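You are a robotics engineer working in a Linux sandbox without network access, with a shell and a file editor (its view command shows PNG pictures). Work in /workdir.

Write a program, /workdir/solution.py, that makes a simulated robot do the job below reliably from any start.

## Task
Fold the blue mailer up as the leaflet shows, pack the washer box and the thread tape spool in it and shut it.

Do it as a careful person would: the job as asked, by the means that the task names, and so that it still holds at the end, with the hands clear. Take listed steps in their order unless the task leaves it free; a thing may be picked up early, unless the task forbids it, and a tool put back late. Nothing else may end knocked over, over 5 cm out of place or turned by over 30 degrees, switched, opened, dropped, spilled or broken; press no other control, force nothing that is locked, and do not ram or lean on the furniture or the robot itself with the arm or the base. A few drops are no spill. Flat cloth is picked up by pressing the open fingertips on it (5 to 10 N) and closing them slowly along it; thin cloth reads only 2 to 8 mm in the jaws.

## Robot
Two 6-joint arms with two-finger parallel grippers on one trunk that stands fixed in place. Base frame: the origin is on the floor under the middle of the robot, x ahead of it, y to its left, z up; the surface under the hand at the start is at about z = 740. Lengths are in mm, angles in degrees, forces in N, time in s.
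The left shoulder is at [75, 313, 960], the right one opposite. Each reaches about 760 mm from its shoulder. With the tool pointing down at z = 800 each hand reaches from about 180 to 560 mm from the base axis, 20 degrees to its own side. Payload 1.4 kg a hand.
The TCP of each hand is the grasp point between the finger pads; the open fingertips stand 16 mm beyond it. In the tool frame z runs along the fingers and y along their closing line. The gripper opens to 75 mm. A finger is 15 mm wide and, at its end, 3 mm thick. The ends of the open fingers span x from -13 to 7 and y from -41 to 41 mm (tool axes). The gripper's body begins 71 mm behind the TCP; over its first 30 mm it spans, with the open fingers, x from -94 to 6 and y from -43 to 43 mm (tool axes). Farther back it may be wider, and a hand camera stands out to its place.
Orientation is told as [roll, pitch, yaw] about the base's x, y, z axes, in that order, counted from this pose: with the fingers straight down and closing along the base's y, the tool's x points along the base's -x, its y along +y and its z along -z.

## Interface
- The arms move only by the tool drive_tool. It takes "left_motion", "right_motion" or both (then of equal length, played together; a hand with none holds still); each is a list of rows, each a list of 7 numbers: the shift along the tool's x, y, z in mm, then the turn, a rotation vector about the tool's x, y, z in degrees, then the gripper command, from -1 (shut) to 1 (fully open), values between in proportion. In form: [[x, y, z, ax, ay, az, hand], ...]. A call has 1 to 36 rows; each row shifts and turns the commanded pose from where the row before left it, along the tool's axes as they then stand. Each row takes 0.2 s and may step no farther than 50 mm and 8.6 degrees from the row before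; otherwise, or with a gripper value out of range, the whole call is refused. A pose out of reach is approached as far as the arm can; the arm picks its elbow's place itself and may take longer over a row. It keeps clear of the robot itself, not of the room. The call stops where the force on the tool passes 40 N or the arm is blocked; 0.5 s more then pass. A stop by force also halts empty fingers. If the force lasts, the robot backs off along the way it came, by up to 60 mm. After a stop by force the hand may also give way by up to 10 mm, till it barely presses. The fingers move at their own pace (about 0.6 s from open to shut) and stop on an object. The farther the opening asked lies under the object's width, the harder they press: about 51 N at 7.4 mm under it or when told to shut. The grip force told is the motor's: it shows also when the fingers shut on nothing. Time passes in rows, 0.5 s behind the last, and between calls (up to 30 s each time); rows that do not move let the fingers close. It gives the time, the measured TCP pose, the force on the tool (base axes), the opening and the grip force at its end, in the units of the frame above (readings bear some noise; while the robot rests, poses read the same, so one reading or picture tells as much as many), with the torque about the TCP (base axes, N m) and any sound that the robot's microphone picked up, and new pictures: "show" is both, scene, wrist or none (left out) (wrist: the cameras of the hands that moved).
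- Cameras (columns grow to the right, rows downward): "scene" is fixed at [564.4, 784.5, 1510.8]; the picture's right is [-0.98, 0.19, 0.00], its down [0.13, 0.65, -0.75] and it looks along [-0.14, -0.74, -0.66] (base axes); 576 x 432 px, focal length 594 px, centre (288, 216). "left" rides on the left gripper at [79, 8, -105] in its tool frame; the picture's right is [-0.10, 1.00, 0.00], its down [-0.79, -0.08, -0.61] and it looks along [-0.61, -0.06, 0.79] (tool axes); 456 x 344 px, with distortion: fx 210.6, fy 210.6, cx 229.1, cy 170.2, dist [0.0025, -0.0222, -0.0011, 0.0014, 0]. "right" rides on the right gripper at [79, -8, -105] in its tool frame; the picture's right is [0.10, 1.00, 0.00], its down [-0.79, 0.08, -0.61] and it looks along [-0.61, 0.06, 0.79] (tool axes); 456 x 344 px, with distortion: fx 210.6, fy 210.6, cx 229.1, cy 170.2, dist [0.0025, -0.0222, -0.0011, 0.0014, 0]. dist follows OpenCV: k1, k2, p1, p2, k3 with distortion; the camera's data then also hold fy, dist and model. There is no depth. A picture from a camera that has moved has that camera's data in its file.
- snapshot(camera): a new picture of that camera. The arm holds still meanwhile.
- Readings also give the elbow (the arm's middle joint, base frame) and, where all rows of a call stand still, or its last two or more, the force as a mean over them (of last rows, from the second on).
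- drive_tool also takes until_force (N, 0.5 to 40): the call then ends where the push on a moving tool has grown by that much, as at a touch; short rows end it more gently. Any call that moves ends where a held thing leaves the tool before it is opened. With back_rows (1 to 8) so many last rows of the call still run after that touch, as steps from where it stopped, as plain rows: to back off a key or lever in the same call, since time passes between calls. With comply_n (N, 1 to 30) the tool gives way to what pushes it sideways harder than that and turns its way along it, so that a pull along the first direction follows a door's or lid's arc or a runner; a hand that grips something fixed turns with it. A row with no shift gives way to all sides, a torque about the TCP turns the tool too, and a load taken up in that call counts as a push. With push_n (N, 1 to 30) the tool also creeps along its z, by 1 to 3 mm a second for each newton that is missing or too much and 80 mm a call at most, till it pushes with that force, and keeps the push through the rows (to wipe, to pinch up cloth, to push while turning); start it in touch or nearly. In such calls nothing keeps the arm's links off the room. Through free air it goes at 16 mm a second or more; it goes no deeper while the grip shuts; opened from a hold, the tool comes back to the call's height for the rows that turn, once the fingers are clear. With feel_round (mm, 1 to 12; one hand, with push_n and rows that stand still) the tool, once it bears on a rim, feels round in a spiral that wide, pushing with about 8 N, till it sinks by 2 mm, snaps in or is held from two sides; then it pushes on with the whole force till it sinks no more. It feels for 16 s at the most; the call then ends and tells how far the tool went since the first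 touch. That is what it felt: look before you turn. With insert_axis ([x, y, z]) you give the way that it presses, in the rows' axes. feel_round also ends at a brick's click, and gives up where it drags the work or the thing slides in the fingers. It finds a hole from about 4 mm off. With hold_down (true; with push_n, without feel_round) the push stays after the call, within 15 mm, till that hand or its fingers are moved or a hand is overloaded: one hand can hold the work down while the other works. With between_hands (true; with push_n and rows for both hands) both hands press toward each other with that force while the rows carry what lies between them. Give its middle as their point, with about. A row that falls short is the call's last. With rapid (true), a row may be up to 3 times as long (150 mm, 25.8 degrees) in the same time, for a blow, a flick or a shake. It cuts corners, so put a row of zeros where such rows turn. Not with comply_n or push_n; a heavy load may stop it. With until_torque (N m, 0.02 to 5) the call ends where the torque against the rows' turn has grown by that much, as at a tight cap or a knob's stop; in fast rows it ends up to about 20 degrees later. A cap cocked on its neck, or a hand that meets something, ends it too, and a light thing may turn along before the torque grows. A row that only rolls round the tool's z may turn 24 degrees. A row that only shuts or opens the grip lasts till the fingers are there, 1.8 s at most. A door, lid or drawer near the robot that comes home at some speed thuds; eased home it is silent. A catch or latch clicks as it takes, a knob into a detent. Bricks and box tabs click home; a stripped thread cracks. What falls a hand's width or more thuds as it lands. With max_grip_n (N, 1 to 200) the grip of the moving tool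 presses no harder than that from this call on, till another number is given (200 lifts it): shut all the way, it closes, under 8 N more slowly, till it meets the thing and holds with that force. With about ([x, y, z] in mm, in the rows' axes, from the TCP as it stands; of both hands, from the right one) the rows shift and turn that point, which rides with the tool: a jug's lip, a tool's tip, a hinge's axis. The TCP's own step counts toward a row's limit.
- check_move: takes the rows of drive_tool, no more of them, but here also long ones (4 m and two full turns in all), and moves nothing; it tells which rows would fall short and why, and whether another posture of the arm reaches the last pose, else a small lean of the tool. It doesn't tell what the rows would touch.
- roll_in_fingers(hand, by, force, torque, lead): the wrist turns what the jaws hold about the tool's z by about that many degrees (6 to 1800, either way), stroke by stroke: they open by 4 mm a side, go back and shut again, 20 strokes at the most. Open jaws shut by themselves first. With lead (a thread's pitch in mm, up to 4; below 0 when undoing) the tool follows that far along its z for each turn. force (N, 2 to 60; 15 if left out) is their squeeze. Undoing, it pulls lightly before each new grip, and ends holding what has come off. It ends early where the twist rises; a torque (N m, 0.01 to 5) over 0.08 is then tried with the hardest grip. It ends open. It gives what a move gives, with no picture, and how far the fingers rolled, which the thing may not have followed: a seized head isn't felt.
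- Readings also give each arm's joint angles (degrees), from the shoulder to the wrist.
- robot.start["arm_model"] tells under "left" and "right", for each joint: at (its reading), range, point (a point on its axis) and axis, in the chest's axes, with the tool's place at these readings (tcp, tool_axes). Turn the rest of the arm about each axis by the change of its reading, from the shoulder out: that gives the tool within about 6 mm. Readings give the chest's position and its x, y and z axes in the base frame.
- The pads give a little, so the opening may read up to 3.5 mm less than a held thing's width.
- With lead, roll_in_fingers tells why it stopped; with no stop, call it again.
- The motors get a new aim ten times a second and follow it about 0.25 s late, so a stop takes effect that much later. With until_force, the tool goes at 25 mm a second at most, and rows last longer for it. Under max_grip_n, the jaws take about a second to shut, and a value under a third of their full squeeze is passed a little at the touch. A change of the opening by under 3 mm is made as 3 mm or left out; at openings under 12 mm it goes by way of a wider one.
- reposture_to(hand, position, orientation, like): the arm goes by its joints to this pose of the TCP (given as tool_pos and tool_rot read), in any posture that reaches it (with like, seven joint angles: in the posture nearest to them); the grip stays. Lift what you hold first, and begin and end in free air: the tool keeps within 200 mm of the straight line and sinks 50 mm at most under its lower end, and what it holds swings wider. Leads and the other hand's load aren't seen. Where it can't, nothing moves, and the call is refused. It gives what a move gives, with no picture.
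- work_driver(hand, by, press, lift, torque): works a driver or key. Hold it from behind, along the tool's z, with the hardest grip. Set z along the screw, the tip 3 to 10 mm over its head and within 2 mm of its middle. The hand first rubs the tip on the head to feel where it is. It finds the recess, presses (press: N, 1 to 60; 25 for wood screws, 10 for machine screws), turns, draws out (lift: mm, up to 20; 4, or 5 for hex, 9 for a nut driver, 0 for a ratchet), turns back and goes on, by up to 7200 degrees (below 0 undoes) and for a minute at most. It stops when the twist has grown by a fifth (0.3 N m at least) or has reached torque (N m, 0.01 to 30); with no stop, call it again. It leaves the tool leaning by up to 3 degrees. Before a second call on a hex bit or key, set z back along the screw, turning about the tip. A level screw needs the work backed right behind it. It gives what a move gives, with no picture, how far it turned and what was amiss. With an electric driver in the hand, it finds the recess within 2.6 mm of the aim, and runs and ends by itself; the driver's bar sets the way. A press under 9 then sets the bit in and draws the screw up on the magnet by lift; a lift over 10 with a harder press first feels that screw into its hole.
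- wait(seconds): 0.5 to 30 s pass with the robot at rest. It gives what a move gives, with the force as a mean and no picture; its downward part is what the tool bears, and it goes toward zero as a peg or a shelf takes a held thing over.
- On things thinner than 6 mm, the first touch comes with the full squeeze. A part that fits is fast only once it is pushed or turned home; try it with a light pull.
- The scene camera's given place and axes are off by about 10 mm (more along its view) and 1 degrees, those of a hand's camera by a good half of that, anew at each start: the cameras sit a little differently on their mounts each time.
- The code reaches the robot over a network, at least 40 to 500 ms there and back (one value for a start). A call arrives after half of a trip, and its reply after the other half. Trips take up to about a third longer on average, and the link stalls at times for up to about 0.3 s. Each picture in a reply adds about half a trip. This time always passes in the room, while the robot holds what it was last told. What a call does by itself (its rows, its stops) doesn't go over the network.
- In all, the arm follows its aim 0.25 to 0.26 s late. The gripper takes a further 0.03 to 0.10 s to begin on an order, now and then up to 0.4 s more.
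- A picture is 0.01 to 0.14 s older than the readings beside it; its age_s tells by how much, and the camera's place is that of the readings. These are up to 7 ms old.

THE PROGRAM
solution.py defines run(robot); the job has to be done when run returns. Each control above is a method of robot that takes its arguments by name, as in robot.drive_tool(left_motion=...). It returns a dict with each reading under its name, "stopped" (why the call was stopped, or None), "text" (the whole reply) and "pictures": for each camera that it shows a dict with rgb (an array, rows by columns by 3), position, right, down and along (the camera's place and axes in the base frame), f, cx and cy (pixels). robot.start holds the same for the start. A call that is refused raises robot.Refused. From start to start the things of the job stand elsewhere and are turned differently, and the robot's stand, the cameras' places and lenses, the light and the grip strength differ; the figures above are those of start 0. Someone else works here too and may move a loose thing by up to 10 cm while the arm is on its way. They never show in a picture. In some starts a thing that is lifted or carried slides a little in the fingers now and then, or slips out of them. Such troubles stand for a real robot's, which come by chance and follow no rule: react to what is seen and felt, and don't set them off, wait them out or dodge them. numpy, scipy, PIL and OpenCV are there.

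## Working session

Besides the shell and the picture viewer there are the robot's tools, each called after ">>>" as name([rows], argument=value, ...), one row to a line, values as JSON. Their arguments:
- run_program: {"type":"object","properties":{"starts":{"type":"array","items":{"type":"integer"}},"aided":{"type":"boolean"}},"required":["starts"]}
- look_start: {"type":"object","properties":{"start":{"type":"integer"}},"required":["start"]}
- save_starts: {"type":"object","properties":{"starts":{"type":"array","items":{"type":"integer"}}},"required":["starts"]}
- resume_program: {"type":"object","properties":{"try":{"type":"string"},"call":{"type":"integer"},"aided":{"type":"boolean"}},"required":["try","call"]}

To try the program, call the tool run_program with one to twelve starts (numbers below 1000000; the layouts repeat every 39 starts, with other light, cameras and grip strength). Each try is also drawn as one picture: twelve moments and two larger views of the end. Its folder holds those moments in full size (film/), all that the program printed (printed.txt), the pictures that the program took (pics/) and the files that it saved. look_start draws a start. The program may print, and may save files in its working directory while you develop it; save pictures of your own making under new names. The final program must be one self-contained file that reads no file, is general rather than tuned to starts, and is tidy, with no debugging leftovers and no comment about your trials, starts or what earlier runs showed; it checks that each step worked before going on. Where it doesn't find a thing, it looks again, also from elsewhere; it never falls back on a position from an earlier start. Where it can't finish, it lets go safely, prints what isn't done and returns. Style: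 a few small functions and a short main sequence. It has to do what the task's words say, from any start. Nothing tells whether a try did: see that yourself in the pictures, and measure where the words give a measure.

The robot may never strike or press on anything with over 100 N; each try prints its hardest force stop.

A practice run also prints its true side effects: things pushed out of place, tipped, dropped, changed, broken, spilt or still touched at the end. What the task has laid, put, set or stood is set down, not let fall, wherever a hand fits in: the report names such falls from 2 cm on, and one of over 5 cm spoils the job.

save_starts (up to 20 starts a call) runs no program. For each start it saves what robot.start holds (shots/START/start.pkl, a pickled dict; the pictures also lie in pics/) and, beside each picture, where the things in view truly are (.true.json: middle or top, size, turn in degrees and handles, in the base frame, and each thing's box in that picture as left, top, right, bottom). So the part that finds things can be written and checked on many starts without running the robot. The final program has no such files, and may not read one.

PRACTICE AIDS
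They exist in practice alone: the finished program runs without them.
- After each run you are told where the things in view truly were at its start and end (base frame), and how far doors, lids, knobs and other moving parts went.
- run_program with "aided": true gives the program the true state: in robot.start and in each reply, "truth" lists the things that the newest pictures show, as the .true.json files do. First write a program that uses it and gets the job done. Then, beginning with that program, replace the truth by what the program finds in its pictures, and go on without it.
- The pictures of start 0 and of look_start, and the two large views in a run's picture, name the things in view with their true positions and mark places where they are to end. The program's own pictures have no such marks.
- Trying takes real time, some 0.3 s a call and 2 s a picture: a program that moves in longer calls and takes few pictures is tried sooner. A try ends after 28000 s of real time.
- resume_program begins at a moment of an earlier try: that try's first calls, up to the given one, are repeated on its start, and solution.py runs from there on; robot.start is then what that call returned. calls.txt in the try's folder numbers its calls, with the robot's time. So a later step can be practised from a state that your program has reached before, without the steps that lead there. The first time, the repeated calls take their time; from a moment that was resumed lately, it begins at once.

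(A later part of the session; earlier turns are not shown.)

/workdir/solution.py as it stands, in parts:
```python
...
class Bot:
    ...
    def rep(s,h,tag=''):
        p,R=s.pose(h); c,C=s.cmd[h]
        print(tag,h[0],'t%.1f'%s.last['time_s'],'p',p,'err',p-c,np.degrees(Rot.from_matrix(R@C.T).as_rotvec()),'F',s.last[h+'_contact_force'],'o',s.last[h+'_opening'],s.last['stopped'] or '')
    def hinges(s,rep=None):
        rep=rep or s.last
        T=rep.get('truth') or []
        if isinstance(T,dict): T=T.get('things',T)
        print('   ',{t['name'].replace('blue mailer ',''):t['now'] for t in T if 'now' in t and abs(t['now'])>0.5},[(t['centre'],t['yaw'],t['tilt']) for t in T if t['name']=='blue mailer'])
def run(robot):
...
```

View /workdir/tmp/a.png

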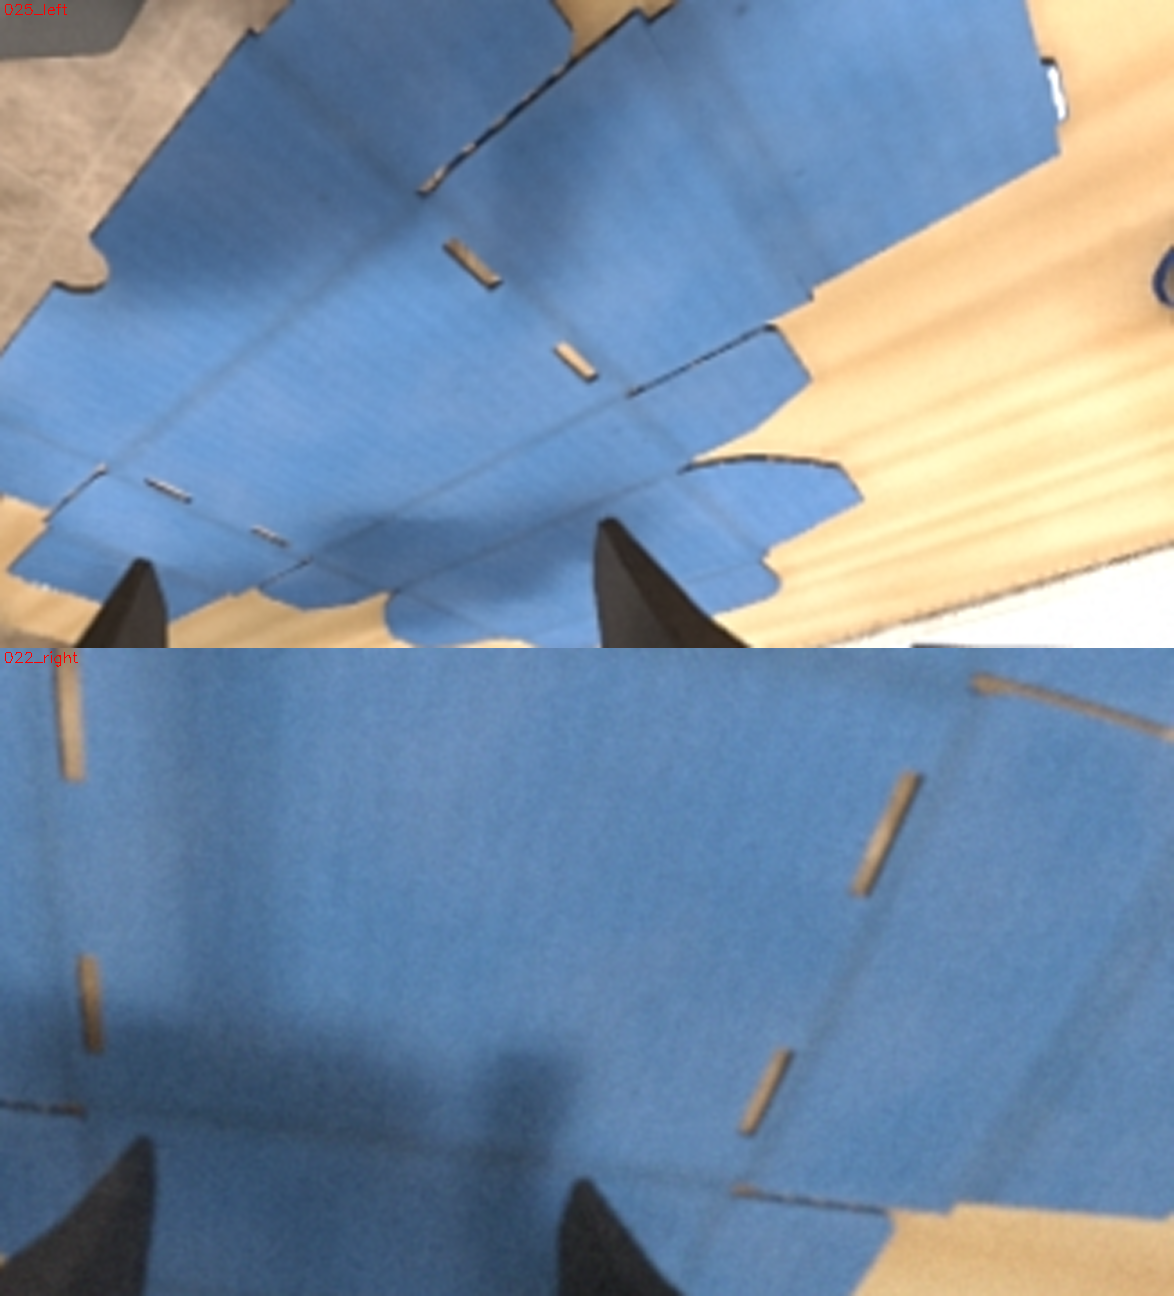

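```bash
cd /workdir/dev
cat > model.py <<'E'
THICK = 1.6


def mirrored(points):
    return [(-x, y) for x, y in points[::-1]]


def build_panels():
    """name -> (parent, point on the crease, crease axis, outline), in the flat blank's frame."""
    def whole(half):
        return half + mirrored(half)
    panels = {
        "base": (None, None, None, whole([(88.2, -53.9), (88.2, 53.9)])),
        "front": ("base", (0, -53.9), (-1, 0), whole([(0.1, -100.9), (5.5, -102.4), (9.5, -106.4), (11, -111.9),
                                                      (85, -111.9), (85, -53.9)])),
        "back": ("base", (0, 53.9), (1, 0), whole([(85, 53.9), (85, 111.9)])),
        "lid": ("back", (0, 111.9), (1, 0), whole([(77, 111.9), (77, 216.6)])),
        "flap": ("lid", (0, 216.6), (1, 0), whole([(73, 216.6), (73, 249), (71.5, 257), (67, 264), (60, 268.5),
                                                   (52, 270)])),
    }
    ear = [(85, 57.5), (131, 57.5), (134.6, 61), (134.6, 94), (110, 108), (85, 110)]
    sides = {
        "outer": ("base", 88.2, [(88.2, -54.5), (146.2, -54.5), (146.2, 54.5), (88.2, 54.5)]),
        "top": ("outer", 146.2, [(146.2, -51), (153.2, -51), (153.2, 51), (146.2, 51)]),
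        "inner": ("top", 153.2, [(153.2, -51), (208, -48), (208, 48), (153.2, 51)]),
        "fear": ("front", 85, [(x, -y) for x, y in ear[::-1]]),
        "bear": ("back", 85, ear),
        "wing": ("lid", 77, [(77, 114), (87, 117), (97, 123), (108, 133), (118, 146), (126, 160), (126, 193),
                             (77, 210)]),
    }
    for side, sign in (("R", 1), ("L", -1)):
        for name, (parent, x, outline) in sides.items():
            panels[name + side] = (parent + side if parent in sides else parent, (sign * x, 0), (0, -sign),
                                   outline if sign > 0 else mirrored(outline))
    return panels


PANELS = build_panels()
E
cat > flatfit.py <<'E'
import sys,json,pickle,numpy as np,cv2
from scipy.spatial.transform import Rotation as Rot
from scipy.ndimage import map_coordinates
exec(open('/workdir/dev/model.py').read())
np.set_printoptions(precision=1,suppress=True,linewidth=200)
def load(f):
    p={k:(np.array(v) if isinstance(v,list) else v) for k,v in json.load(open(f[:-4]+'.json')).items()}
    p['rgb']=cv2.imread(f)[...,::-1].copy(); return p
def camT(p):
    T=np.eye(4); T[:3,:3]=Rot.from_matrix(np.c_[p['right'],p['down'],p['along']]).as_matrix(); T[:3,3]=p['position']; return T
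def pix(p,X):
    x=X[...,0]/X[...,2]; y=X[...,1]/X[...,2]
    if 'dist' in p:
        k1,k2,p1,p2,k3=p['dist']; r2=np.minimum(x*x+y*y,2.2); g=1+k1*r2+k2*r2**2+k3*r2**3
        x,y=x*g+2*p1*x*y+p2*(r2+2*x*x), y*g+p1*(r2+2*y*y)+2*p2*x*y
    return np.stack([p['cx']+p['f']*x,p['cy']+p.get('fy',p['f'])*y],-1)
def tf(T,P): return P@T[:3,:3].T+T[:3,3]
def se3(v):
    T=np.eye(4); T[:3,:3]=Rot.from_rotvec(v[3:]).as_matrix(); T[:3,3]=v[:3]; return T
def samples():
    polys=[np.array(v[3],np.float32) for v in PANELS.values()]
    P=[];N=[]
    for q in polys:
        for a,b in zip(q,np.roll(q,-1,0)):
            L=np.linalg.norm(b-a); d=(b-a)/L; n=np.array([d[1],-d[0]])
            k=int(L//4)
            for t in (np.arange(k)+.5)/max(k,1):
                x=a+t*(b-a)
                if all(cv2.pointPolygonTest(r,tuple(map(float,x+n*s)),False)<0 for r in polys for s in(1.5,6)): P.append([*x,THICK]);N.append([*n,0])
    return np.array(P),np.array(N)
P,N=samples()
def fit(p,C,sig=(40,25,15,8,4,3,3)):
    f=cv2.GaussianBlur(p['rgb'].astype(np.float32),(0,0),.6); b=(f[...,2]-f[...,0])/(f[...,2]+f[...,0]+20); lum=f.mean(-1)
    for W in sig:
      for rep in range(3):
        Ci=np.linalg.inv(C); X=tf(Ci,P); u=pix(p,X); e=pix(p,tf(Ci,P+np.cross([0,0,1],N)*.5))-u
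        n=np.c_[e[:,1],-e[:,0]]; n/=np.linalg.norm(n,axis=1)[:,None]; n*=np.sign(((pix(p,tf(Ci,P+N*.5))-u)*n).sum(1))[:,None]
        s=np.arange(-W-3,W+3.1,.5); U=u[:,None]+s[None,:,None]*n[:,None]
        v=map_coordinates(b,[U[...,1],U[...,0]],order=1,cval=np.nan)
        d=f[...,2]-f[...,0]; dv=map_coordinates(d,[U[...,1],U[...,0]],order=1,cval=np.nan)
        ok=(v[:,:-12]>.12)&(v[:,12:]<-.08); g=np.where(ok,np.nan_to_num(dv[:,5:-7]-dv[:,7:-5]),0)*np.exp(-(s[6:-6]/W)**2/2)
        i=g.argmax(1); good=(g.max(1)>3)&(X[:,2]>20)
        # blue channel half level
        r=s[6:-6][i]
        # subpixel
        ii=np.clip(i,1,g.shape[1]-2); a_,b_,c_=[g[np.arange(len(i)),ii+k] for k in(-1,0,1)]; r=r+np.clip(.25*(a_-c_)/np.minimum(a_-2*b_+c_,-1e-6),-.25,.25)
        J=np.stack([((pix(p,tf(np.linalg.inv(C@se3(np.eye(6)[k]*h)),P))-u)*n).sum(1)/h for k,h in enumerate([.1]*3+[1e-4]*3)],1)
        w=good*1.; x=np.zeros(6)
        for it in range(5):
            x=np.linalg.solve(J.T@(J*w[:,None])+np.diag([1e-2]*3+[300]*3)*W/3,J.T@(w*r)); w=good/(1+((r-J@x)/(W/4))**2)
        C=C@se3(x)
    return C,good,r-J@x,u,n
if __name__=='__main__':
    M=se3(np.r_[364,16,740,0,0,np.radians(-137)])
    S=4; xs,ys=np.meshgrid(np.arange(-220,220,1/S),np.arange(280,-120,-1/S)); acc=0;wt=0
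    for f in sys.argv[1:]:
        p=load(f); C0=np.linalg.inv(M)@camT(p); C,good,r,u,n=fit(p,C0)
        D=M@C@np.linalg.inv(M@C0); tip=np.array([0,0,140.])
        print(f[-20:],good.sum(),'rms %.2f'%np.median(abs(r[good])),'cam',(M@C)[:3,3]-p['position'],'at140',tf(M@C,tip)-tf(M@C0,tip),'rot',np.degrees(Rot.from_matrix(D[:3,:3]).as_rotvec()))
        X=tf(np.linalg.inv(C),np.stack([xs,ys,xs*0+THICK],-1)); uv=pix(p,X).astype(np.float32)
        im=cv2.remap(p['rgb'],uv[...,0],uv[...,1],cv2.INTER_CUBIC).astype(np.float32)
        w=cv2.erode((im.max(-1)>75).astype(np.float32),np.ones((5,5)))*(200/np.linalg.norm(X,axis=-1))**4*(X[...,2]>20)
        acc=acc+im*w[...,None]; wt=wt+w
    out=(acc/(wt[...,None]+1e-9)).astype(np.uint8)[...,::-1].copy(); cv2.imwrite('/workdir/tmp/flat_raw.png',out)
    for v in PANELS.values():
        q=np.array(v[3]); cv2.polylines(out,[(np.c_[(q[:,0]+220)*S,(280-q[:,1])*S]*16).astype(np.int32)],True,(0,0,255),1,cv2.LINE_AA,4)
    cv2.imwrite('/workdir/tmp/flat.png',out)
E
python3 flatfit.py ../runs/003_start0/pics/0{00,21,22,24,27,29}_right.png ../runs/003_start0/pics/0{25,28,30}_left.png
```

```text
0/pics/000_right.png 293 rms 0.14 cam [ 2.7  4.  -3.6] at140 [ 2.8  2.4 -3.7] rot [ 0.3  0.  -1.4]
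0/pics/021_right.png 228 rms 0.12 cam [ 3.6  3.3 -3.4] at140 [ 3.7  1.8 -3.4] rot [ 0.3  0.  -1.4]
0/pics/022_right.png 126 rms 0.14 cam [ 3.2 -5.  -3.1] at140 [ 1.6 -5.2 -3.9] rot [ 0.5  0.3 -1. ]
0/pics/024_right.png 242 rms 0.12 cam [ 4.8  3.1 -2.7] at140 [ 5.1  0.8 -2.6] rot [ 0.2 -0.1 -1.7]
0/pics/027_right.png 217 rms 0.16 cam [-5.8  2.1 -7.4] at140 [-2.7  5.  -5.3] rot [ 1.4 -0.3 -1.7]
0/pics/029_right.png 232 rms 0.16 cam [-2.4  5.5 -4.4] at140 [-0.1  5.2 -3.4] rot [ 0.4 -0.5 -1.1]
t0/pics/025_left.png 298 rms 0.12 cam [-5.7 -4.2 -8.9] at140 [ -4.7  -2.7 -12.3] rot [1.6 2.5 1.5]
t0/pics/028_left.png 295 rms 0.13 cam [-5.4 -4.1 -9.2] at140 [ -4.5  -2.7 -12.5] rot [1.6 2.5 1.5]
t0/pics/030_left.png 296 rms 0.13 cam [-5.5 -4.1 -9.2] at140 [ -4.5  -2.7 -12.5] rot [1.6 2.5 1.5]
```

View /workdir/tmp/flat.png

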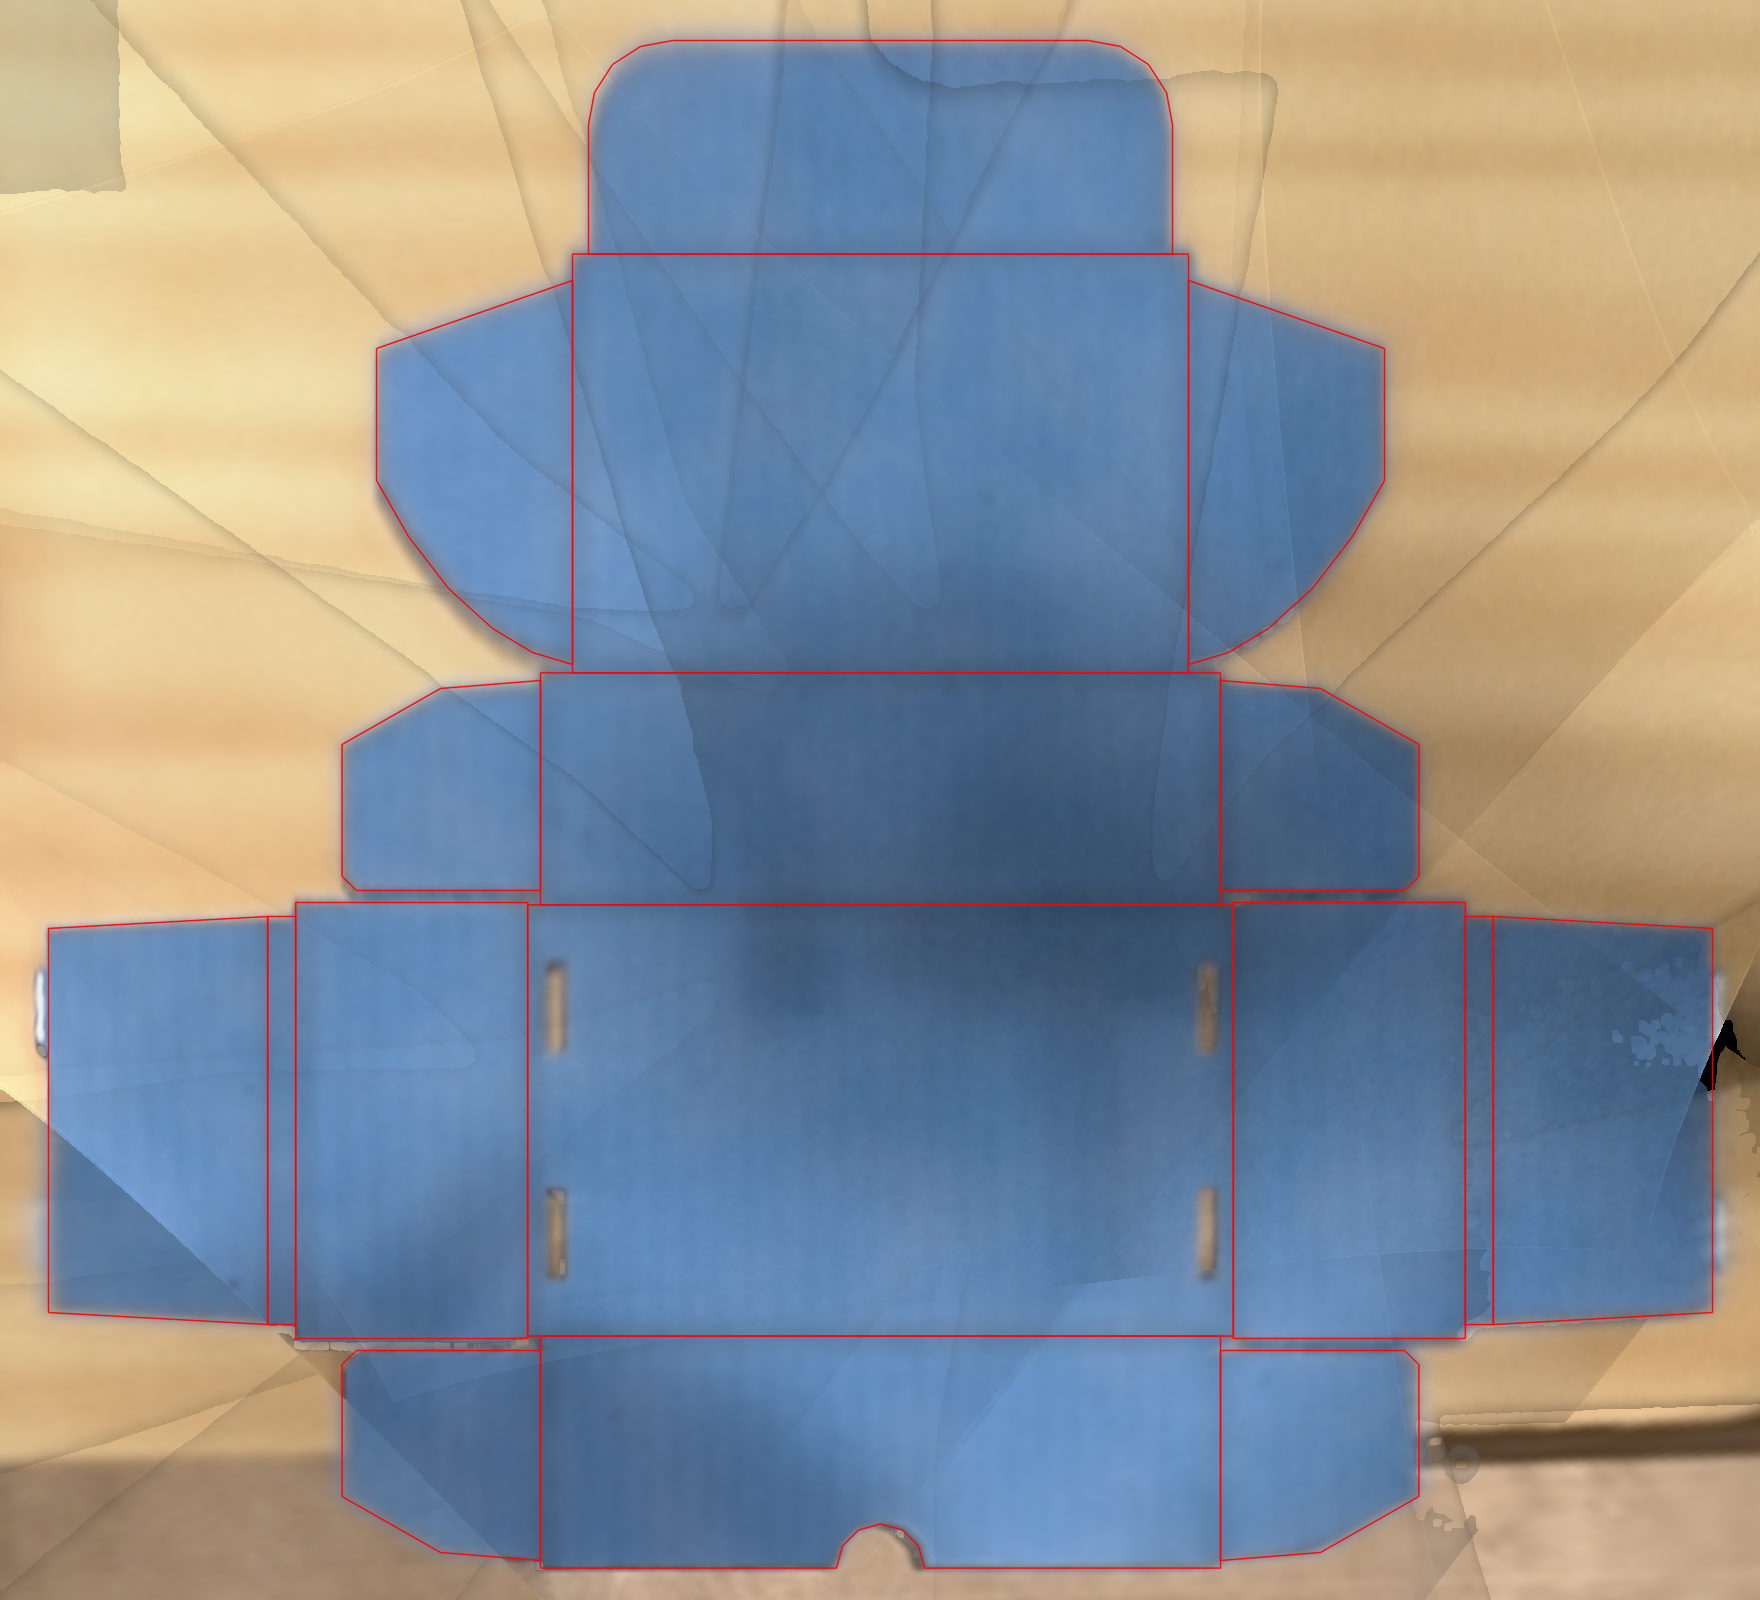

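```bash
cd /workdir/dev; cat > fing.py <<'E'
from flatfit import *
R0=np.diag([-1.,1.,-1.])
def rpy(r,p,y): return Rot.from_euler('xyz',[r,p,y],degrees=True).as_matrix()@R0
def toolT(s,h):
    T=np.eye(4); T[:3,:3]=rpy(*s[h+'_tool_rot']); T[:3,3]=s[h+'_tool_pos']; return T
data=[]
for i in range(39):
    s=pickle.load(open(f'/workdir/shots/{i}/start.pkl','rb'))
    for h in ('left','right'):
        p=s['pictures'][h]; C=np.linalg.inv(toolT(s,h))@camT(p); data.append((i,h,p,C))
        if i<3: print(i,h,C[:3,3],np.round(C[:3,:3].T,3).tolist(),p['f'],p['cx'],p['cy'],p['dist'].tolist(),s[h+'_opening'])
if __name__=='__main__':
    print(np.ptp([d[2]['f'] for d in data]),np.std([d[3][:3,3] for d in data if d[1]=='left'],0))
    tiles=[]
    for i,h,p,C in data[:24]:
        im=(255*(p['rgb'][110:,:,::-1]/255.)**.6).astype(np.uint8).copy()
        for y in(-39,39):
            u=pix(p,tf(np.linalg.inv(C),np.array([6,y,16.]))); cv2.circle(im,(int(u[0]),int(u[1])-110),2,(0,0,255),-1)
        tiles.append(cv2.resize(im,None,fx=.7,fy=.7,interpolation=cv2.INTER_AREA))
    cv2.imwrite('/workdir/tmp/a.png',np.vstack([np.hstack(tiles[r*4:r*4+4]) for r in range(6)]))
E
python3 fing.py
```

```text
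0 left [  78.9    7.2 -103.7] [[-0.098, 0.995, 0.001], [-0.787, -0.076, -0.613], [-0.61, -0.061, 0.79]] 210.6 229.1 170.2 [0.0025, -0.0222, -0.0011, 0.0014, 0.0] 75.0
0 right [  78.2   -6.8 -104.5] [[0.097, 0.995, 0.001], [-0.787, 0.078, -0.612], [-0.609, 0.059, 0.791]] 210.6 229.1 170.2 [0.0025, -0.0222, -0.0011, 0.0014, 0.0] 75.0
1 left [  78.7    8.2 -104.2] [[-0.098, 0.995, 0.001], [-0.787, -0.077, -0.612], [-0.609, -0.06, 0.791]] 210.6 229.1 170.2 [0.0025, -0.0222, -0.0011, 0.0014, 0.0] 75.0
1 right [  79.7   -7.4 -104.5] [[0.098, 0.995, -0.001], [-0.787, 0.077, -0.613], [-0.61, 0.06, 0.79]] 210.6 229.1 170.2 [0.0025, -0.0222, -0.0011, 0.0014, 0.0] 75.0
2 left [  79.7    7.2 -103.9] [[-0.098, 0.995, -0.002], [-0.787, -0.078, -0.612], [-0.61, -0.058, 0.791]] 210.6 229.1 170.2 [0.0025, -0.0222, -0.0011, 0.0014, 0.0] 74.9
2 right [  78.6   -8.7 -104.6] [[0.097, 0.995, -0.002], [-0.787, 0.076, -0.612], [-0.609, 0.06, 0.791]] 210.6 229.1 170.2 [0.0025, -0.0222, -0.0011, 0.0014, 0.0] 74.9
0.0 [0.5 0.5 0.2]
```

View /workdir/tmp/a.png

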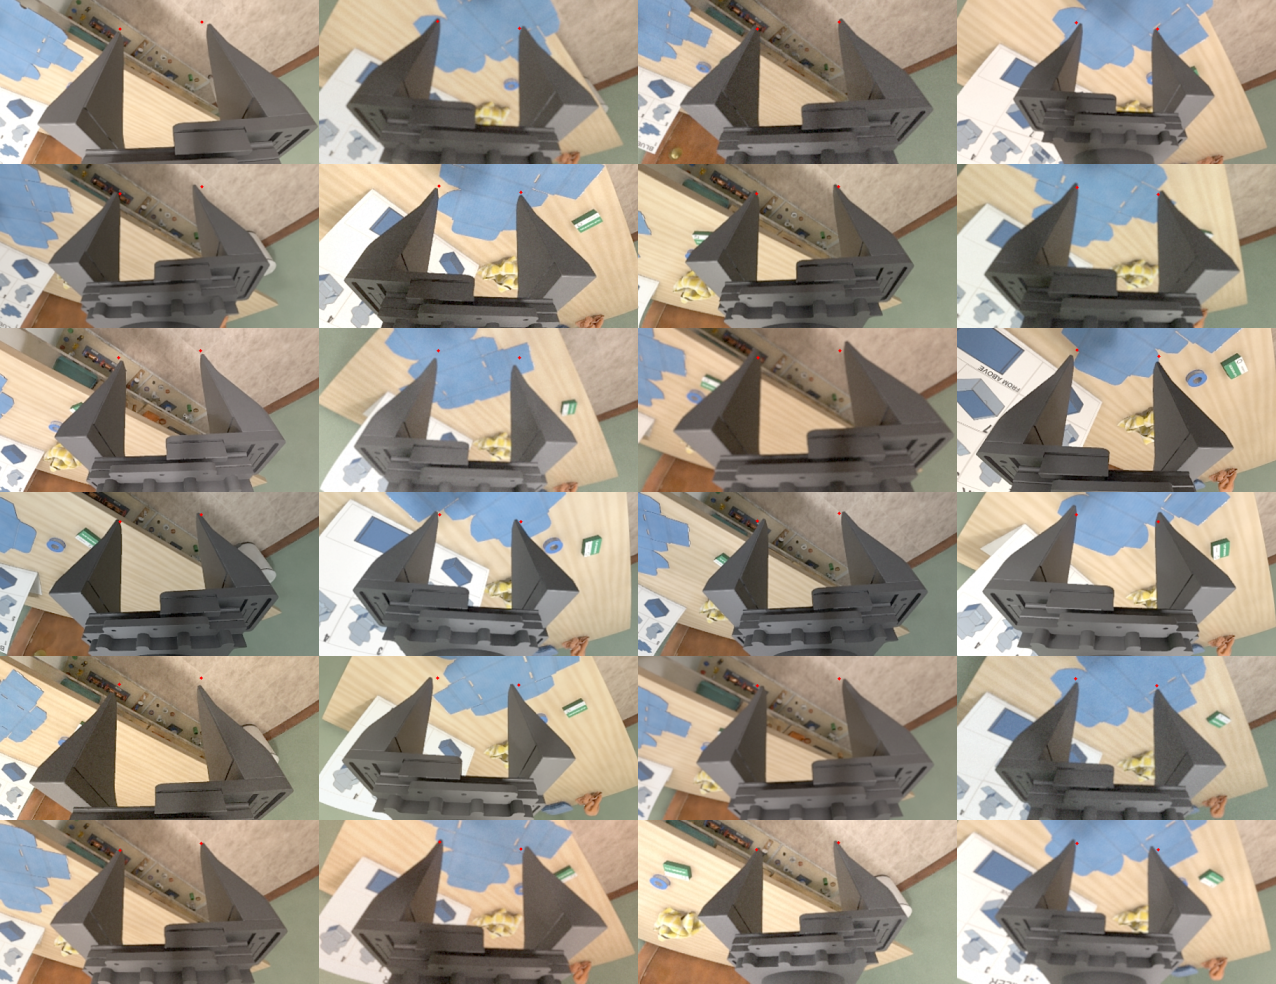

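```bash
cd /workdir/dev; cat > fing2.py <<'E'
from fing import *
from scipy.optimize import least_squares
ZA=np.array([14,8,0,-10,-20,-30,-40.]); ZB=np.array([13,8,0,-10,-20,-30,-40.])
shape=np.r_[3.5,4.5,6,9,12,15,18, -5,-8,-13,-20,-28,-36,-45, 16, 0]
def pts(sh):
    A=sh[:7];B=sh[7:14]; P=[];D=[];O=[]
    for s in(-1,1):
        for z in np.arange(14,-40,-2.):
            f=lambda z:np.array([6,s*(37.5+np.interp(-z,-ZA,A)),z]); P.append(f(z));D.append(f(z-1)-f(z));O.append([0,s,0])
        for z in np.arange(13,-40,-2.):
            f=lambda z:np.array([np.interp(-z,-ZB,B),s*(37.5+sh[15]*(16-z)/56),z]); P.append(f(z));D.append(f(z-1)-f(z));O.append([0,-s,0])
        for y in (1,1.5,2,1,1.5,2): P.append([6,s*(37.5+y),sh[14]]);D.append([0,1,0]);O.append([0,0,1])
    return np.array(P),np.array(D),np.array(O,float)
def meas(p,C,sh,W):
    P,D,O=pts(sh); Ci=np.linalg.inv(C); u=pix(p,tf(Ci,P)); e=pix(p,tf(Ci,P+.3*D))-u
    n=np.c_[e[:,1],-e[:,0]]; n/=np.linalg.norm(n,axis=1)[:,None]; n*=np.sign(((pix(p,tf(Ci,P+O*.3))-u)*n).sum(1))[:,None]
    img=cv2.GaussianBlur(p['rgb'].astype(np.float32).max(-1),(0,0),.6)
    s=np.arange(-W-3,W+3.1,.5); U=u[:,None]+s[None,:,None]*n[:,None]; v=map_coordinates(img,[U[...,1],U[...,0]],order=1,mode='nearest')
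    g=(v[:,7:-5]-v[:,5:-7])*(v[:,12:]>v[:,:-12]*1.4+10)*(v[:,:-12]<100); i=g.argmax(1); ii=np.clip(i,1,g.shape[1]-2)
    a_,b_,c_=[g[np.arange(len(i)),ii+k] for k in(-1,0,1)]; r=s[6:-6][i]+np.clip(.25*(a_-c_)/np.minimum(a_-2*b_+c_,-1e-6),-.25,.25)
    return u+r[:,None]*n,n,g.max(1)>6
NOM={h:None for h in('left','right')}
for h in NOM:
    Cs=np.array([d[3] for d in data if d[1]==h]); T=np.eye(4); T[:3,:3]=Rot.from_matrix(Cs[:,:3,:3]).mean().as_matrix(); T[:3,3]=Cs[:,:3,3].mean(0); NOM[h]=T; print(h,T[:3,3],np.round(Rot.from_matrix(T[:3,:3]).as_rotvec(),4).tolist())
V=np.zeros((78,6)); PR=np.r_[[1/5.]*3,[1/.01]*3]
for W in (25,15,8,4,3,3,2,2):
    H=np.zeros((16,16));gq=np.zeros(16); store=[]; rms=[]
    for k,(i,h,p,C0) in enumerate(data):
        m,n,ok=meas(p,NOM[h]@se3(V[k]),shape,W)
        res=lambda v,P:((pix(p,tf(np.linalg.inv(NOM[h]@se3(v)),P))-m)*n).sum(1)
        P=pts(shape)[0]
        if k==0: dP=[(pts(shape+np.eye(16)[j]*.01)[0]-P) for j in range(16)]
        for it in range(4):
            r=res(V[k],P); J=np.stack([(res(V[k]+np.eye(6)[j]*1e-4,P)-r)/1e-4 for j in range(6)],1); w=ok/(1+(r/(W/(3+it)))**2)/max(1,W/3)**2
            V[k]-=np.linalg.solve(J.T@(J*w[:,None])+np.diag(PR**2),J.T@(w*r)+PR**2*V[k])
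        r=res(V[k],P); Js=np.stack([(res(V[k],P+d)-r)/.01 for d in dP],1); rms.append(np.median(abs(r[ok])))
        A=J.T@(J*w[:,None])+np.diag(PR**2); B=J.T@(Js*w[:,None]); ga=J.T@(w*r)+PR**2*V[k]
        H+=Js.T@(Js*w[:,None])-B.T@np.linalg.solve(A,B); gq+=Js.T@(w*r)-B.T@np.linalg.solve(A,ga); store.append((A,B,ga))
    ds=-np.linalg.solve(H+np.eye(16)*.3,gq); shape=shape+ds
    for k,(A,B,ga) in enumerate(store): V[k]-=np.linalg.solve(A,ga+B@ds)
    print(W,shape,'rms %.2f %.2f'%(np.median(rms),max(rms)),V.mean(0)*[1,1,1,57,57,57],V.std(0)*[1,1,1,57,57,57])
print(V[:2]*[1,1,1,57,57,57],np.round(shape,2).tolist())
E
python3 fing2.py
```

```text
0 left [  78.9    7.2 -103.7] [[-0.098, 0.995, 0.001], [-0.787, -0.076, -0.613], [-0.61, -0.061, 0.79]] 210.6 229.1 170.2 [0.0025, -0.0222, -0.0011, 0.0014, 0.0] 75.0
0 right [  78.2   -6.8 -104.5] [[0.097, 0.995, 0.001], [-0.787, 0.078, -0.612], [-0.609, 0.059, 0.791]] 210.6 229.1 170.2 [0.0025, -0.0222, -0.0011, 0.0014, 0.0] 75.0
1 left [  78.7    8.2 -104.2] [[-0.098, 0.995, 0.001], [-0.787, -0.077, -0.612], [-0.609, -0.06, 0.791]] 210.6 229.1 170.2 [0.0025, -0.0222, -0.0011, 0.0014, 0.0] 75.0
1 right [  79.7   -7.4 -104.5] [[0.098, 0.995, -0.001], [-0.787, 0.077, -0.613], [-0.61, 0.06, 0.79]] 210.6 229.1 170.2 [0.0025, -0.0222, -0.0011, 0.0014, 0.0] 75.0
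2 left [  79.7    7.2 -103.9] [[-0.098, 0.995, -0.002], [-0.787, -0.078, -0.612], [-0.61, -0.058, 0.791]] 210.6 229.1 170.2 [0.0025, -0.0222, -0.0011, 0.0014, 0.0] 74.9
2 right [  78.6   -8.7 -104.6] [[0.097, 0.995, -0.002], [-0.787, 0.076, -0.612], [-0.609, 0.06, 0.791]] 210.6 229.1 170.2 [0.0025, -0.0222, -0.0011, 0.0014, 0.0] 74.9
left [  79.2    7.7 -103.9] [-0.4964, -0.5475, 1.6017]
right [  79.2   -7.8 -104.6] [-0.5337, -0.4839, 1.4153]
25 [  3.5   4.6   6.    8.1  11.8  15.9  19.7  -5.1  -9.1 -15.2 -22.1 -29.  -35.6 -43.6  14.8  -0.4] rms 0.82 1.82 [ 1. -0. -0.  0.  0. -0.] [3.4 3.7 4.1 0.1 0.1 0.1]
15 [  3.1   4.2   5.6   7.3  11.1  15.4  19.5  -5.7 -10.  -16.8 -23.5 -29.9 -36.5 -43.5  14.9  -0.1] rms 0.35 0.59 [ 1.1  0.4 -0.  -0.   0.  -0. ] [3.5 3.7 5.3 0.1 0.1 0.1]
8 [  2.9   4.    5.5   7.1  10.8  15.1  19.2  -6.1 -10.8 -18.1 -25.  -31.8 -38.9 -46.   14.6   0.5] rms 0.19 0.43 [ 1.   0.6  0.1 -0.   0.1 -0. ] [3.5 3.8 5.8 0.1 0.1 0.2]
4 [  3.    4.1   5.5   7.2  10.9  15.2  19.4  -6.2 -11.4 -19.2 -26.6 -34.2 -41.9 -49.6  14.8   1.4] rms 0.14 0.26 [ 0.9  0.6 -0.  -0.   0.1 -0. ] [3.6 3.8 6.1 0.2 0.2 0.3]
3 [  3.1   4.3   5.7   7.4  11.2  15.4  19.6  -6.2 -11.8 -19.8 -27.7 -35.7 -43.8 -51.9  15.2   2. ] rms 0.12 0.18 [ 0.8  0.4 -0.1 -0.   0.1 -0. ] [3.7 3.8 6.1 0.3 0.2 0.3]
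3 [  3.3   4.4   5.8   7.5  11.4  15.6  19.8  -6.4 -12.1 -20.2 -28.2 -36.5 -44.9 -53.1  15.5   2.4] rms 0.11 0.18 [ 0.8  0.2 -0.  -0.   0.1 -0. ] [3.7 3.9 6.1 0.3 0.2 0.3]
2 [  3.4   4.4   5.9   7.6  11.5  15.7  19.9  -6.5 -12.3 -20.5 -28.6 -36.9 -45.3 -53.7  15.8   2.5] rms 0.11 0.17 [ 0.9  0.1  0.1  0.   0.1 -0. ] [3.6 3.9 6.1 0.2 0.2 0.3]
2 [  3.4   4.5   5.9   7.6  11.6  15.8  20.   -6.6 -12.4 -20.6 -28.8 -37.1 -45.6 -54.   15.9   2.5] rms 0.11 0.16 [ 0.9 -0.   0.2  0.   0.1 -0. ] [3.7 3.9 6.1 0.3 0.2 0.3]
[[-3.3 -1.8 11.9  0.3  0.3  0.3]
 [-0.1  2.9  5.5  0.1 -0.3 -0.4]] [3.42, 4.5, 5.92, 7.65, 11.58, 15.82, 19.99, -6.64, -12.42, -20.61, -28.76, -37.15, -45.61, -54.0, 15.95, 2.54]
```

```bash
cd /workdir/dev
sed -i 's/(73, 249), (71.5, 257), (67, 264), (60, 268.5),/(73, 244), (71, 254), (65.4, 262.4), (57, 268),/; s/(52, 270)\]/(47, 270)]/' model.py
cat > lib1.py <<'E'
import numpy as np, cv2, pickle
from scipy.spatial.transform import Rotation as Rot
from scipy.ndimage import map_coordinates
np.set_printoptions(precision=1,suppress=True,linewidth=200)
R0=np.diag([-1.,1.,-1.]); inv=np.linalg.inv
def rpy(r,p,y): return Rot.from_euler('xyz',[r,p,y],degrees=True).as_matrix()@R0
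def mk(R,p):
    T=np.eye(4); T[:3,:3]=R; T[:3,3]=p; return T
def camT(p): return mk(Rot.from_matrix(np.c_[p['right'],p['down'],p['along']]).as_matrix(),p['position'])
def pix(p,X):
    x=X[...,0]/X[...,2]; y=X[...,1]/X[...,2]
    if 'dist' in p:
        k1,k2,p1,p2,k3=p['dist']; r2=np.minimum(x*x+y*y,2.2); g=1+k1*r2+k2*r2**2+k3*r2**3
        x,y=x*g+2*p1*x*y+p2*(r2+2*x*x), y*g+p1*(r2+2*y*y)+2*p2*x*y
    return np.stack([p['cx']+p['f']*x,p['cy']+p.get('fy',p['f'])*y],-1)
def tf(T,P): return np.asarray(P,float)@T[:3,:3].T+T[:3,3]
def se3(v): return mk(Rot.from_rotvec(v[3:]).as_matrix(),v[:3])
TIP=mk(np.eye(3),[0,0,16])
NOM={'left':se3([79.2,7.7,-104.2,-0.4964,-0.5475,1.6017]),'right':se3([79.2,-7.8,-104.4,-0.5337,-0.4839,1.4153])}
def fingerpts(half=37.5):
    ZA=np.array([14,8,0,-10,-20,-30,-40.]); ZB=np.array([13,8,0,-10,-20,-30,-40.])
    A=[3.42,4.5,5.92,7.65,11.58,15.82,19.99];B=[-6.64,-12.42,-20.61,-28.76,-37.15,-45.61,-54.0]; P=[];D=[];O=[]
    for s in(-1,1):
        for z in np.arange(14,-40,-2.):
            f=lambda z:np.array([6,s*(half+np.interp(-z,-ZA,A)),z]); P.append(f(z));D.append(f(z-1)-f(z));O.append([0,s,0])
        for z in np.arange(13,-40,-2.):
            f=lambda z:np.array([np.interp(-z,-ZB,B),s*(half+2.54*(16-z)/56),z]); P.append(f(z));D.append(f(z-1)-f(z));O.append([0,-s,0])
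        for y in (1,1.5,2,1,1.5,2): P.append([6,s*(half+y),16]);D.append([0,1,0]);O.append([0,0,1])
    return np.array(P),np.array(D),np.array(O,float)
def calib(p,h):
    P,D,O=fingerpts(); v=np.zeros(6); PR=np.r_[[1/5.]*3,[1/.01]*3]
    img=cv2.GaussianBlur(p['rgb'].astype(np.float32).max(-1),(0,0),.6)
    for W in (25,25,15,8,4,3,2,2):
        Ci=inv(NOM[h]@se3(v)); u=pix(p,tf(Ci,P)); e=pix(p,tf(Ci,P+.3*D))-u
        n=np.c_[e[:,1],-e[:,0]]; n/=np.linalg.norm(n,axis=1)[:,None]; n*=np.sign(((pix(p,tf(Ci,P+O*.3))-u)*n).sum(1))[:,None]
        s=np.arange(-W-3,W+3.1,.5); U=u[:,None]+s[None,:,None]*n[:,None]; q=map_coordinates(img,[U[...,1],U[...,0]],order=1,mode='nearest')
        g=(q[:,7:-5]-q[:,5:-7])*(q[:,12:]>q[:,:-12]*1.4+10)*(q[:,:-12]<100); i=g.argmax(1); ii=np.clip(i,1,g.shape[1]-2)
        a_,b_,c_=[g[np.arange(len(i)),ii+k] for k in(-1,0,1)]; r=s[6:-6][i]+np.clip(.25*(a_-c_)/np.minimum(a_-2*b_+c_,-1e-6),-.25,.25)
        m=u+r[:,None]*n; ok=g.max(1)>6
        res=lambda v:((pix(p,tf(inv(NOM[h]@se3(v)),P))-m)*n).sum(1)
        for it in range(4):
            r=res(v); J=np.stack([(res(v+np.eye(6)[j]*1e-4)-r)/1e-4 for j in range(6)],1); w=ok/(1+(r/(W/(3+it)))**2)/max(1,W/3)**2
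            v=v-np.linalg.solve(J.T@(J*w[:,None])+np.diag(PR**2),J.T@(w*r)+PR**2*v)
    print('calib',h,v*[1,1,1,57,57,57],ok.sum(),'%.2f'%np.median(abs(r[ok])))
    return NOM[h]@se3(v)
def samples():
    polys=[np.array(v[3],np.float32) for v in PANELS.values()]
    P=[];N=[]
    for q in polys:
        for a,b in zip(q,np.roll(q,-1,0)):
            L=np.linalg.norm(b-a); d=(b-a)/L; n=np.array([d[1],-d[0]])
            k=int(L//4)
            for t in (np.arange(k)+.5)/max(k,1):
                x=a+t*(b-a)
                if all(cv2.pointPolygonTest(r,tuple(map(float,x+n*s)),False)<0 for r in polys for s in(1.5,6)): P.append([*x,THICK]);N.append([*n,0])
    return np.array(P),np.array(N)
def flatfit(p,C,sig=(25,15,8,4,3,3)):
    P,N=samples()
    f=cv2.GaussianBlur(p['rgb'].astype(np.float32),(0,0),.6); b=(f[...,2]-f[...,0])/(f[...,2]+f[...,0]+20); d=f[...,2]-f[...,0]
    for W in sig:
      for rep in range(2):
        Ci=inv(C); X=tf(Ci,P); u=pix(p,X); e=pix(p,tf(Ci,P+np.cross([0,0,1],N)*.5))-u
        n=np.c_[e[:,1],-e[:,0]]; n/=np.linalg.norm(n,axis=1)[:,None]; n*=np.sign(((pix(p,tf(Ci,P+N*.5))-u)*n).sum(1))[:,None]
        s=np.arange(-W-3,W+3.1,.5); U=u[:,None]+s[None,:,None]*n[:,None]
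        v=map_coordinates(b,[U[...,1],U[...,0]],order=1,cval=np.nan); dv=map_coordinates(d,[U[...,1],U[...,0]],order=1,cval=np.nan)
        ok=(v[:,:-12]>.12)&(v[:,12:]<-.08); g=np.where(ok,np.nan_to_num(dv[:,5:-7]-dv[:,7:-5]),0)*np.exp(-(s[6:-6]/W)**2/2)
        i=g.argmax(1); good=(g.max(1)>3)&(X[:,2]>20); r=s[6:-6][i]
        ii=np.clip(i,1,g.shape[1]-2); a_,b_,c_=[g[np.arange(len(i)),ii+k] for k in(-1,0,1)]; r=r+np.clip(.25*(a_-c_)/np.minimum(a_-2*b_+c_,-1e-6),-.25,.25)
        J=np.stack([((pix(p,tf(inv(C@se3(np.eye(6)[k]*h)),P))-u)*n).sum(1)/h for k,h in enumerate([.1]*3+[1e-4]*3)],1)
        w=good*1.
        for it in range(5):
            x=np.linalg.solve(J.T@(J*w[:,None])+np.diag([1e-2]*3+[300]*3)*W/3,J.T@(w*r)); w=good/(1+((r-J@x)/(W/4))**2)
        C=C@se3(x)
    return C,good.sum(),np.median(abs((r-J@x)[good]))
def aim(z,x):
    z=np.array(z,float); z/=np.linalg.norm(z); x=np.array(x,float); x-=z*(x@z); x/=np.linalg.norm(x); return np.c_[x,np.cross(z,x),z]
def sd(a): return np.sin(np.radians(a))
def cd(a): return np.cos(np.radians(a))
class Arm:
    def __init__(s,bot,h):
        s.b=bot; s.h=h; s.cmd=s.read(); s.grip=bot.last[h+'_opening']/37.5-1; s.mount=NOM[h]; s.M=None
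    def read(s): return mk(rpy(*s.b.last[s.h+'_tool_rot']),s.b.last[s.h+'_tool_pos'])@TIP
    def here(s): return inv(s.M)@s.read()
    def want(s): return inv(s.M)@s.cmd
    def force(s): return s.M[:3,:3].T@s.b.last[s.h+'_contact_force']
    def rows(s,way,step=30,ang=7,grip=None):
        out=[]
        if grip is not None: s.grip=grip
        for q,Q in way:
            A=s.cmd; B=s.M@mk(s.want()[:3,:3] if Q is None else Q,q)
            w=Rot.from_matrix(A[:3,:3].T@B[:3,:3]).as_rotvec(); d=B[:3,3]-A[:3,3]
            n=int(max(1,np.ceil(np.linalg.norm(d)/step),np.ceil(np.degrees(np.linalg.norm(w))/ang)))
            for i in range(1,n+1):
                T=mk(A[:3,:3]@Rot.from_rotvec(w*i/n).as_matrix(),A[:3,3]+d*i/n); D=TIP@inv(s.cmd)@T@inv(TIP); s.cmd=T
                out.append([float(v) for v in [*D[:3,3],*np.degrees(w/n),s.grip]])
        return out
    def go(s,p,R=None,**k): return s.path([(p,R)],**k)
    def by(s,d,**k): return s.go(s.want()[:3,3]+d,**k)
    def path(s,way,step=30,grip=None,tag='',ang=7,**k):
        rows=s.rows(way,step,ang,grip=grip)
        for i in range(0,len(rows),36):
            kk=dict(k)
            if i+36<len(rows): kk.pop('show',None)
            s.b.last=s.b.r.drive_tool(**{s.h+'_motion':rows[i:i+36]},**kk); s.b.n+=1
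            if s.b.last['stopped']: s.cmd=s.read(); break
        if tag is not None: s.rep(tag)
        if k.get('show'): s.b.hinges()
    def rep(s,tag=''):
        T=s.here(); print('#%d'%s.b.n,tag,s.h[0],'p',T[:3,3],'e',T[:3,3]-s.want()[:3,3],'F',s.force(),'o',s.b.last[s.h+'_opening'],s.b.last['stopped'] or '',flush=True)
    def snap(s): s.b.n+=1; return s.b.r.snapshot(camera=s.h)['pictures'][s.h]
    def look(s,cal=False):
        p=s.snap()
        if cal: s.mount=calib(p,s.h)
        cam=s.read()@inv(TIP)@s.mount; C,n,r=flatfit(p,inv(s.M)@cam); old=s.here()[:3,3]
        s.M=cam@inv(C); print('look',s.h,n,'%.2f'%r,'tip',s.here()[:3,3],'was',old)
    def settle(s,p,R=None,n=2,**k):
        s.go(p,R,tag=None,**k)
        for i in range(n): s.by((p-s.here()[:3,3])*.8,tag=None)
        s.rep('settled')
class Bot:
    def __init__(s,robot,m=None):
        s.r=robot; s.last=robot.start; s.n=0; s.L=Arm(s,'left'); s.R=Arm(s,'right')
        if m is None: m=[t for t in robot.start['truth'] if t['name']=='blue mailer'][0]
        s.L.M=s.R.M=se3([*m['centre'][:2],740,0,0,np.radians(m['yaw'])]); s.ang={}
    def hinges(s,rep=None):
        T=(rep or s.last).get('truth') or []
        short=lambda n:n.replace('blue mailer ','').replace('right ','R').replace('left ','L').replace(' wall','').replace('wall ','').replace(' ','')
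        s.ang.update({short(t['name']):t['now'] for t in T if 'now' in t})
        print('      ',' '.join('%s=%.0f'%(short(t['name']),t['now']) for t in sorted(T,key=lambda t:t['name']) if 'now' in t and abs(t['now'])>2),*[(t['centre'],t['yaw'],t['tilt']) for t in T if t['name']=='blue mailer'])
    def see(s,cam='scene'): s.n+=1; s.hinges(s.r.snapshot(camera=cam))
E
cat > e3.py <<'E'
def run(robot):
    b=Bot(robot); L,R=b.L,b.R
    Rh=aim([-.35,0,-1],[1,0,0])
    R.go([20,10,100],Rh); R.look(True); R.go([20,10,12],grip=-1); R.by([0,0,-22],step=6)
    Lv=aim([0,0,-1],[0,-1,0])
    L.go([-200,-60,170],Lv); L.go([-200,0,70]); L.look(True)
    L.go([-220,0,8],grip=-1); L.look(); L.settle(np.array([-220,0,4]))
    L.by([0,0,-8],step=3); L.look()
    for i in range(4): L.by([4,0,0],step=2)
    L.look()
    L.by([3,0,0],step=2,show='both')
    for i in range(3): L.by([0,0,4],step=2)
    L.by([1,0,4],step=2,show='both')
    L.by([3,0,10],step=2,show='both')
    L.by([10,0,10],step=2,show='both')
E
cat model.py lib1.py e3.py > ../solution.py
```

```text
(no output)
```

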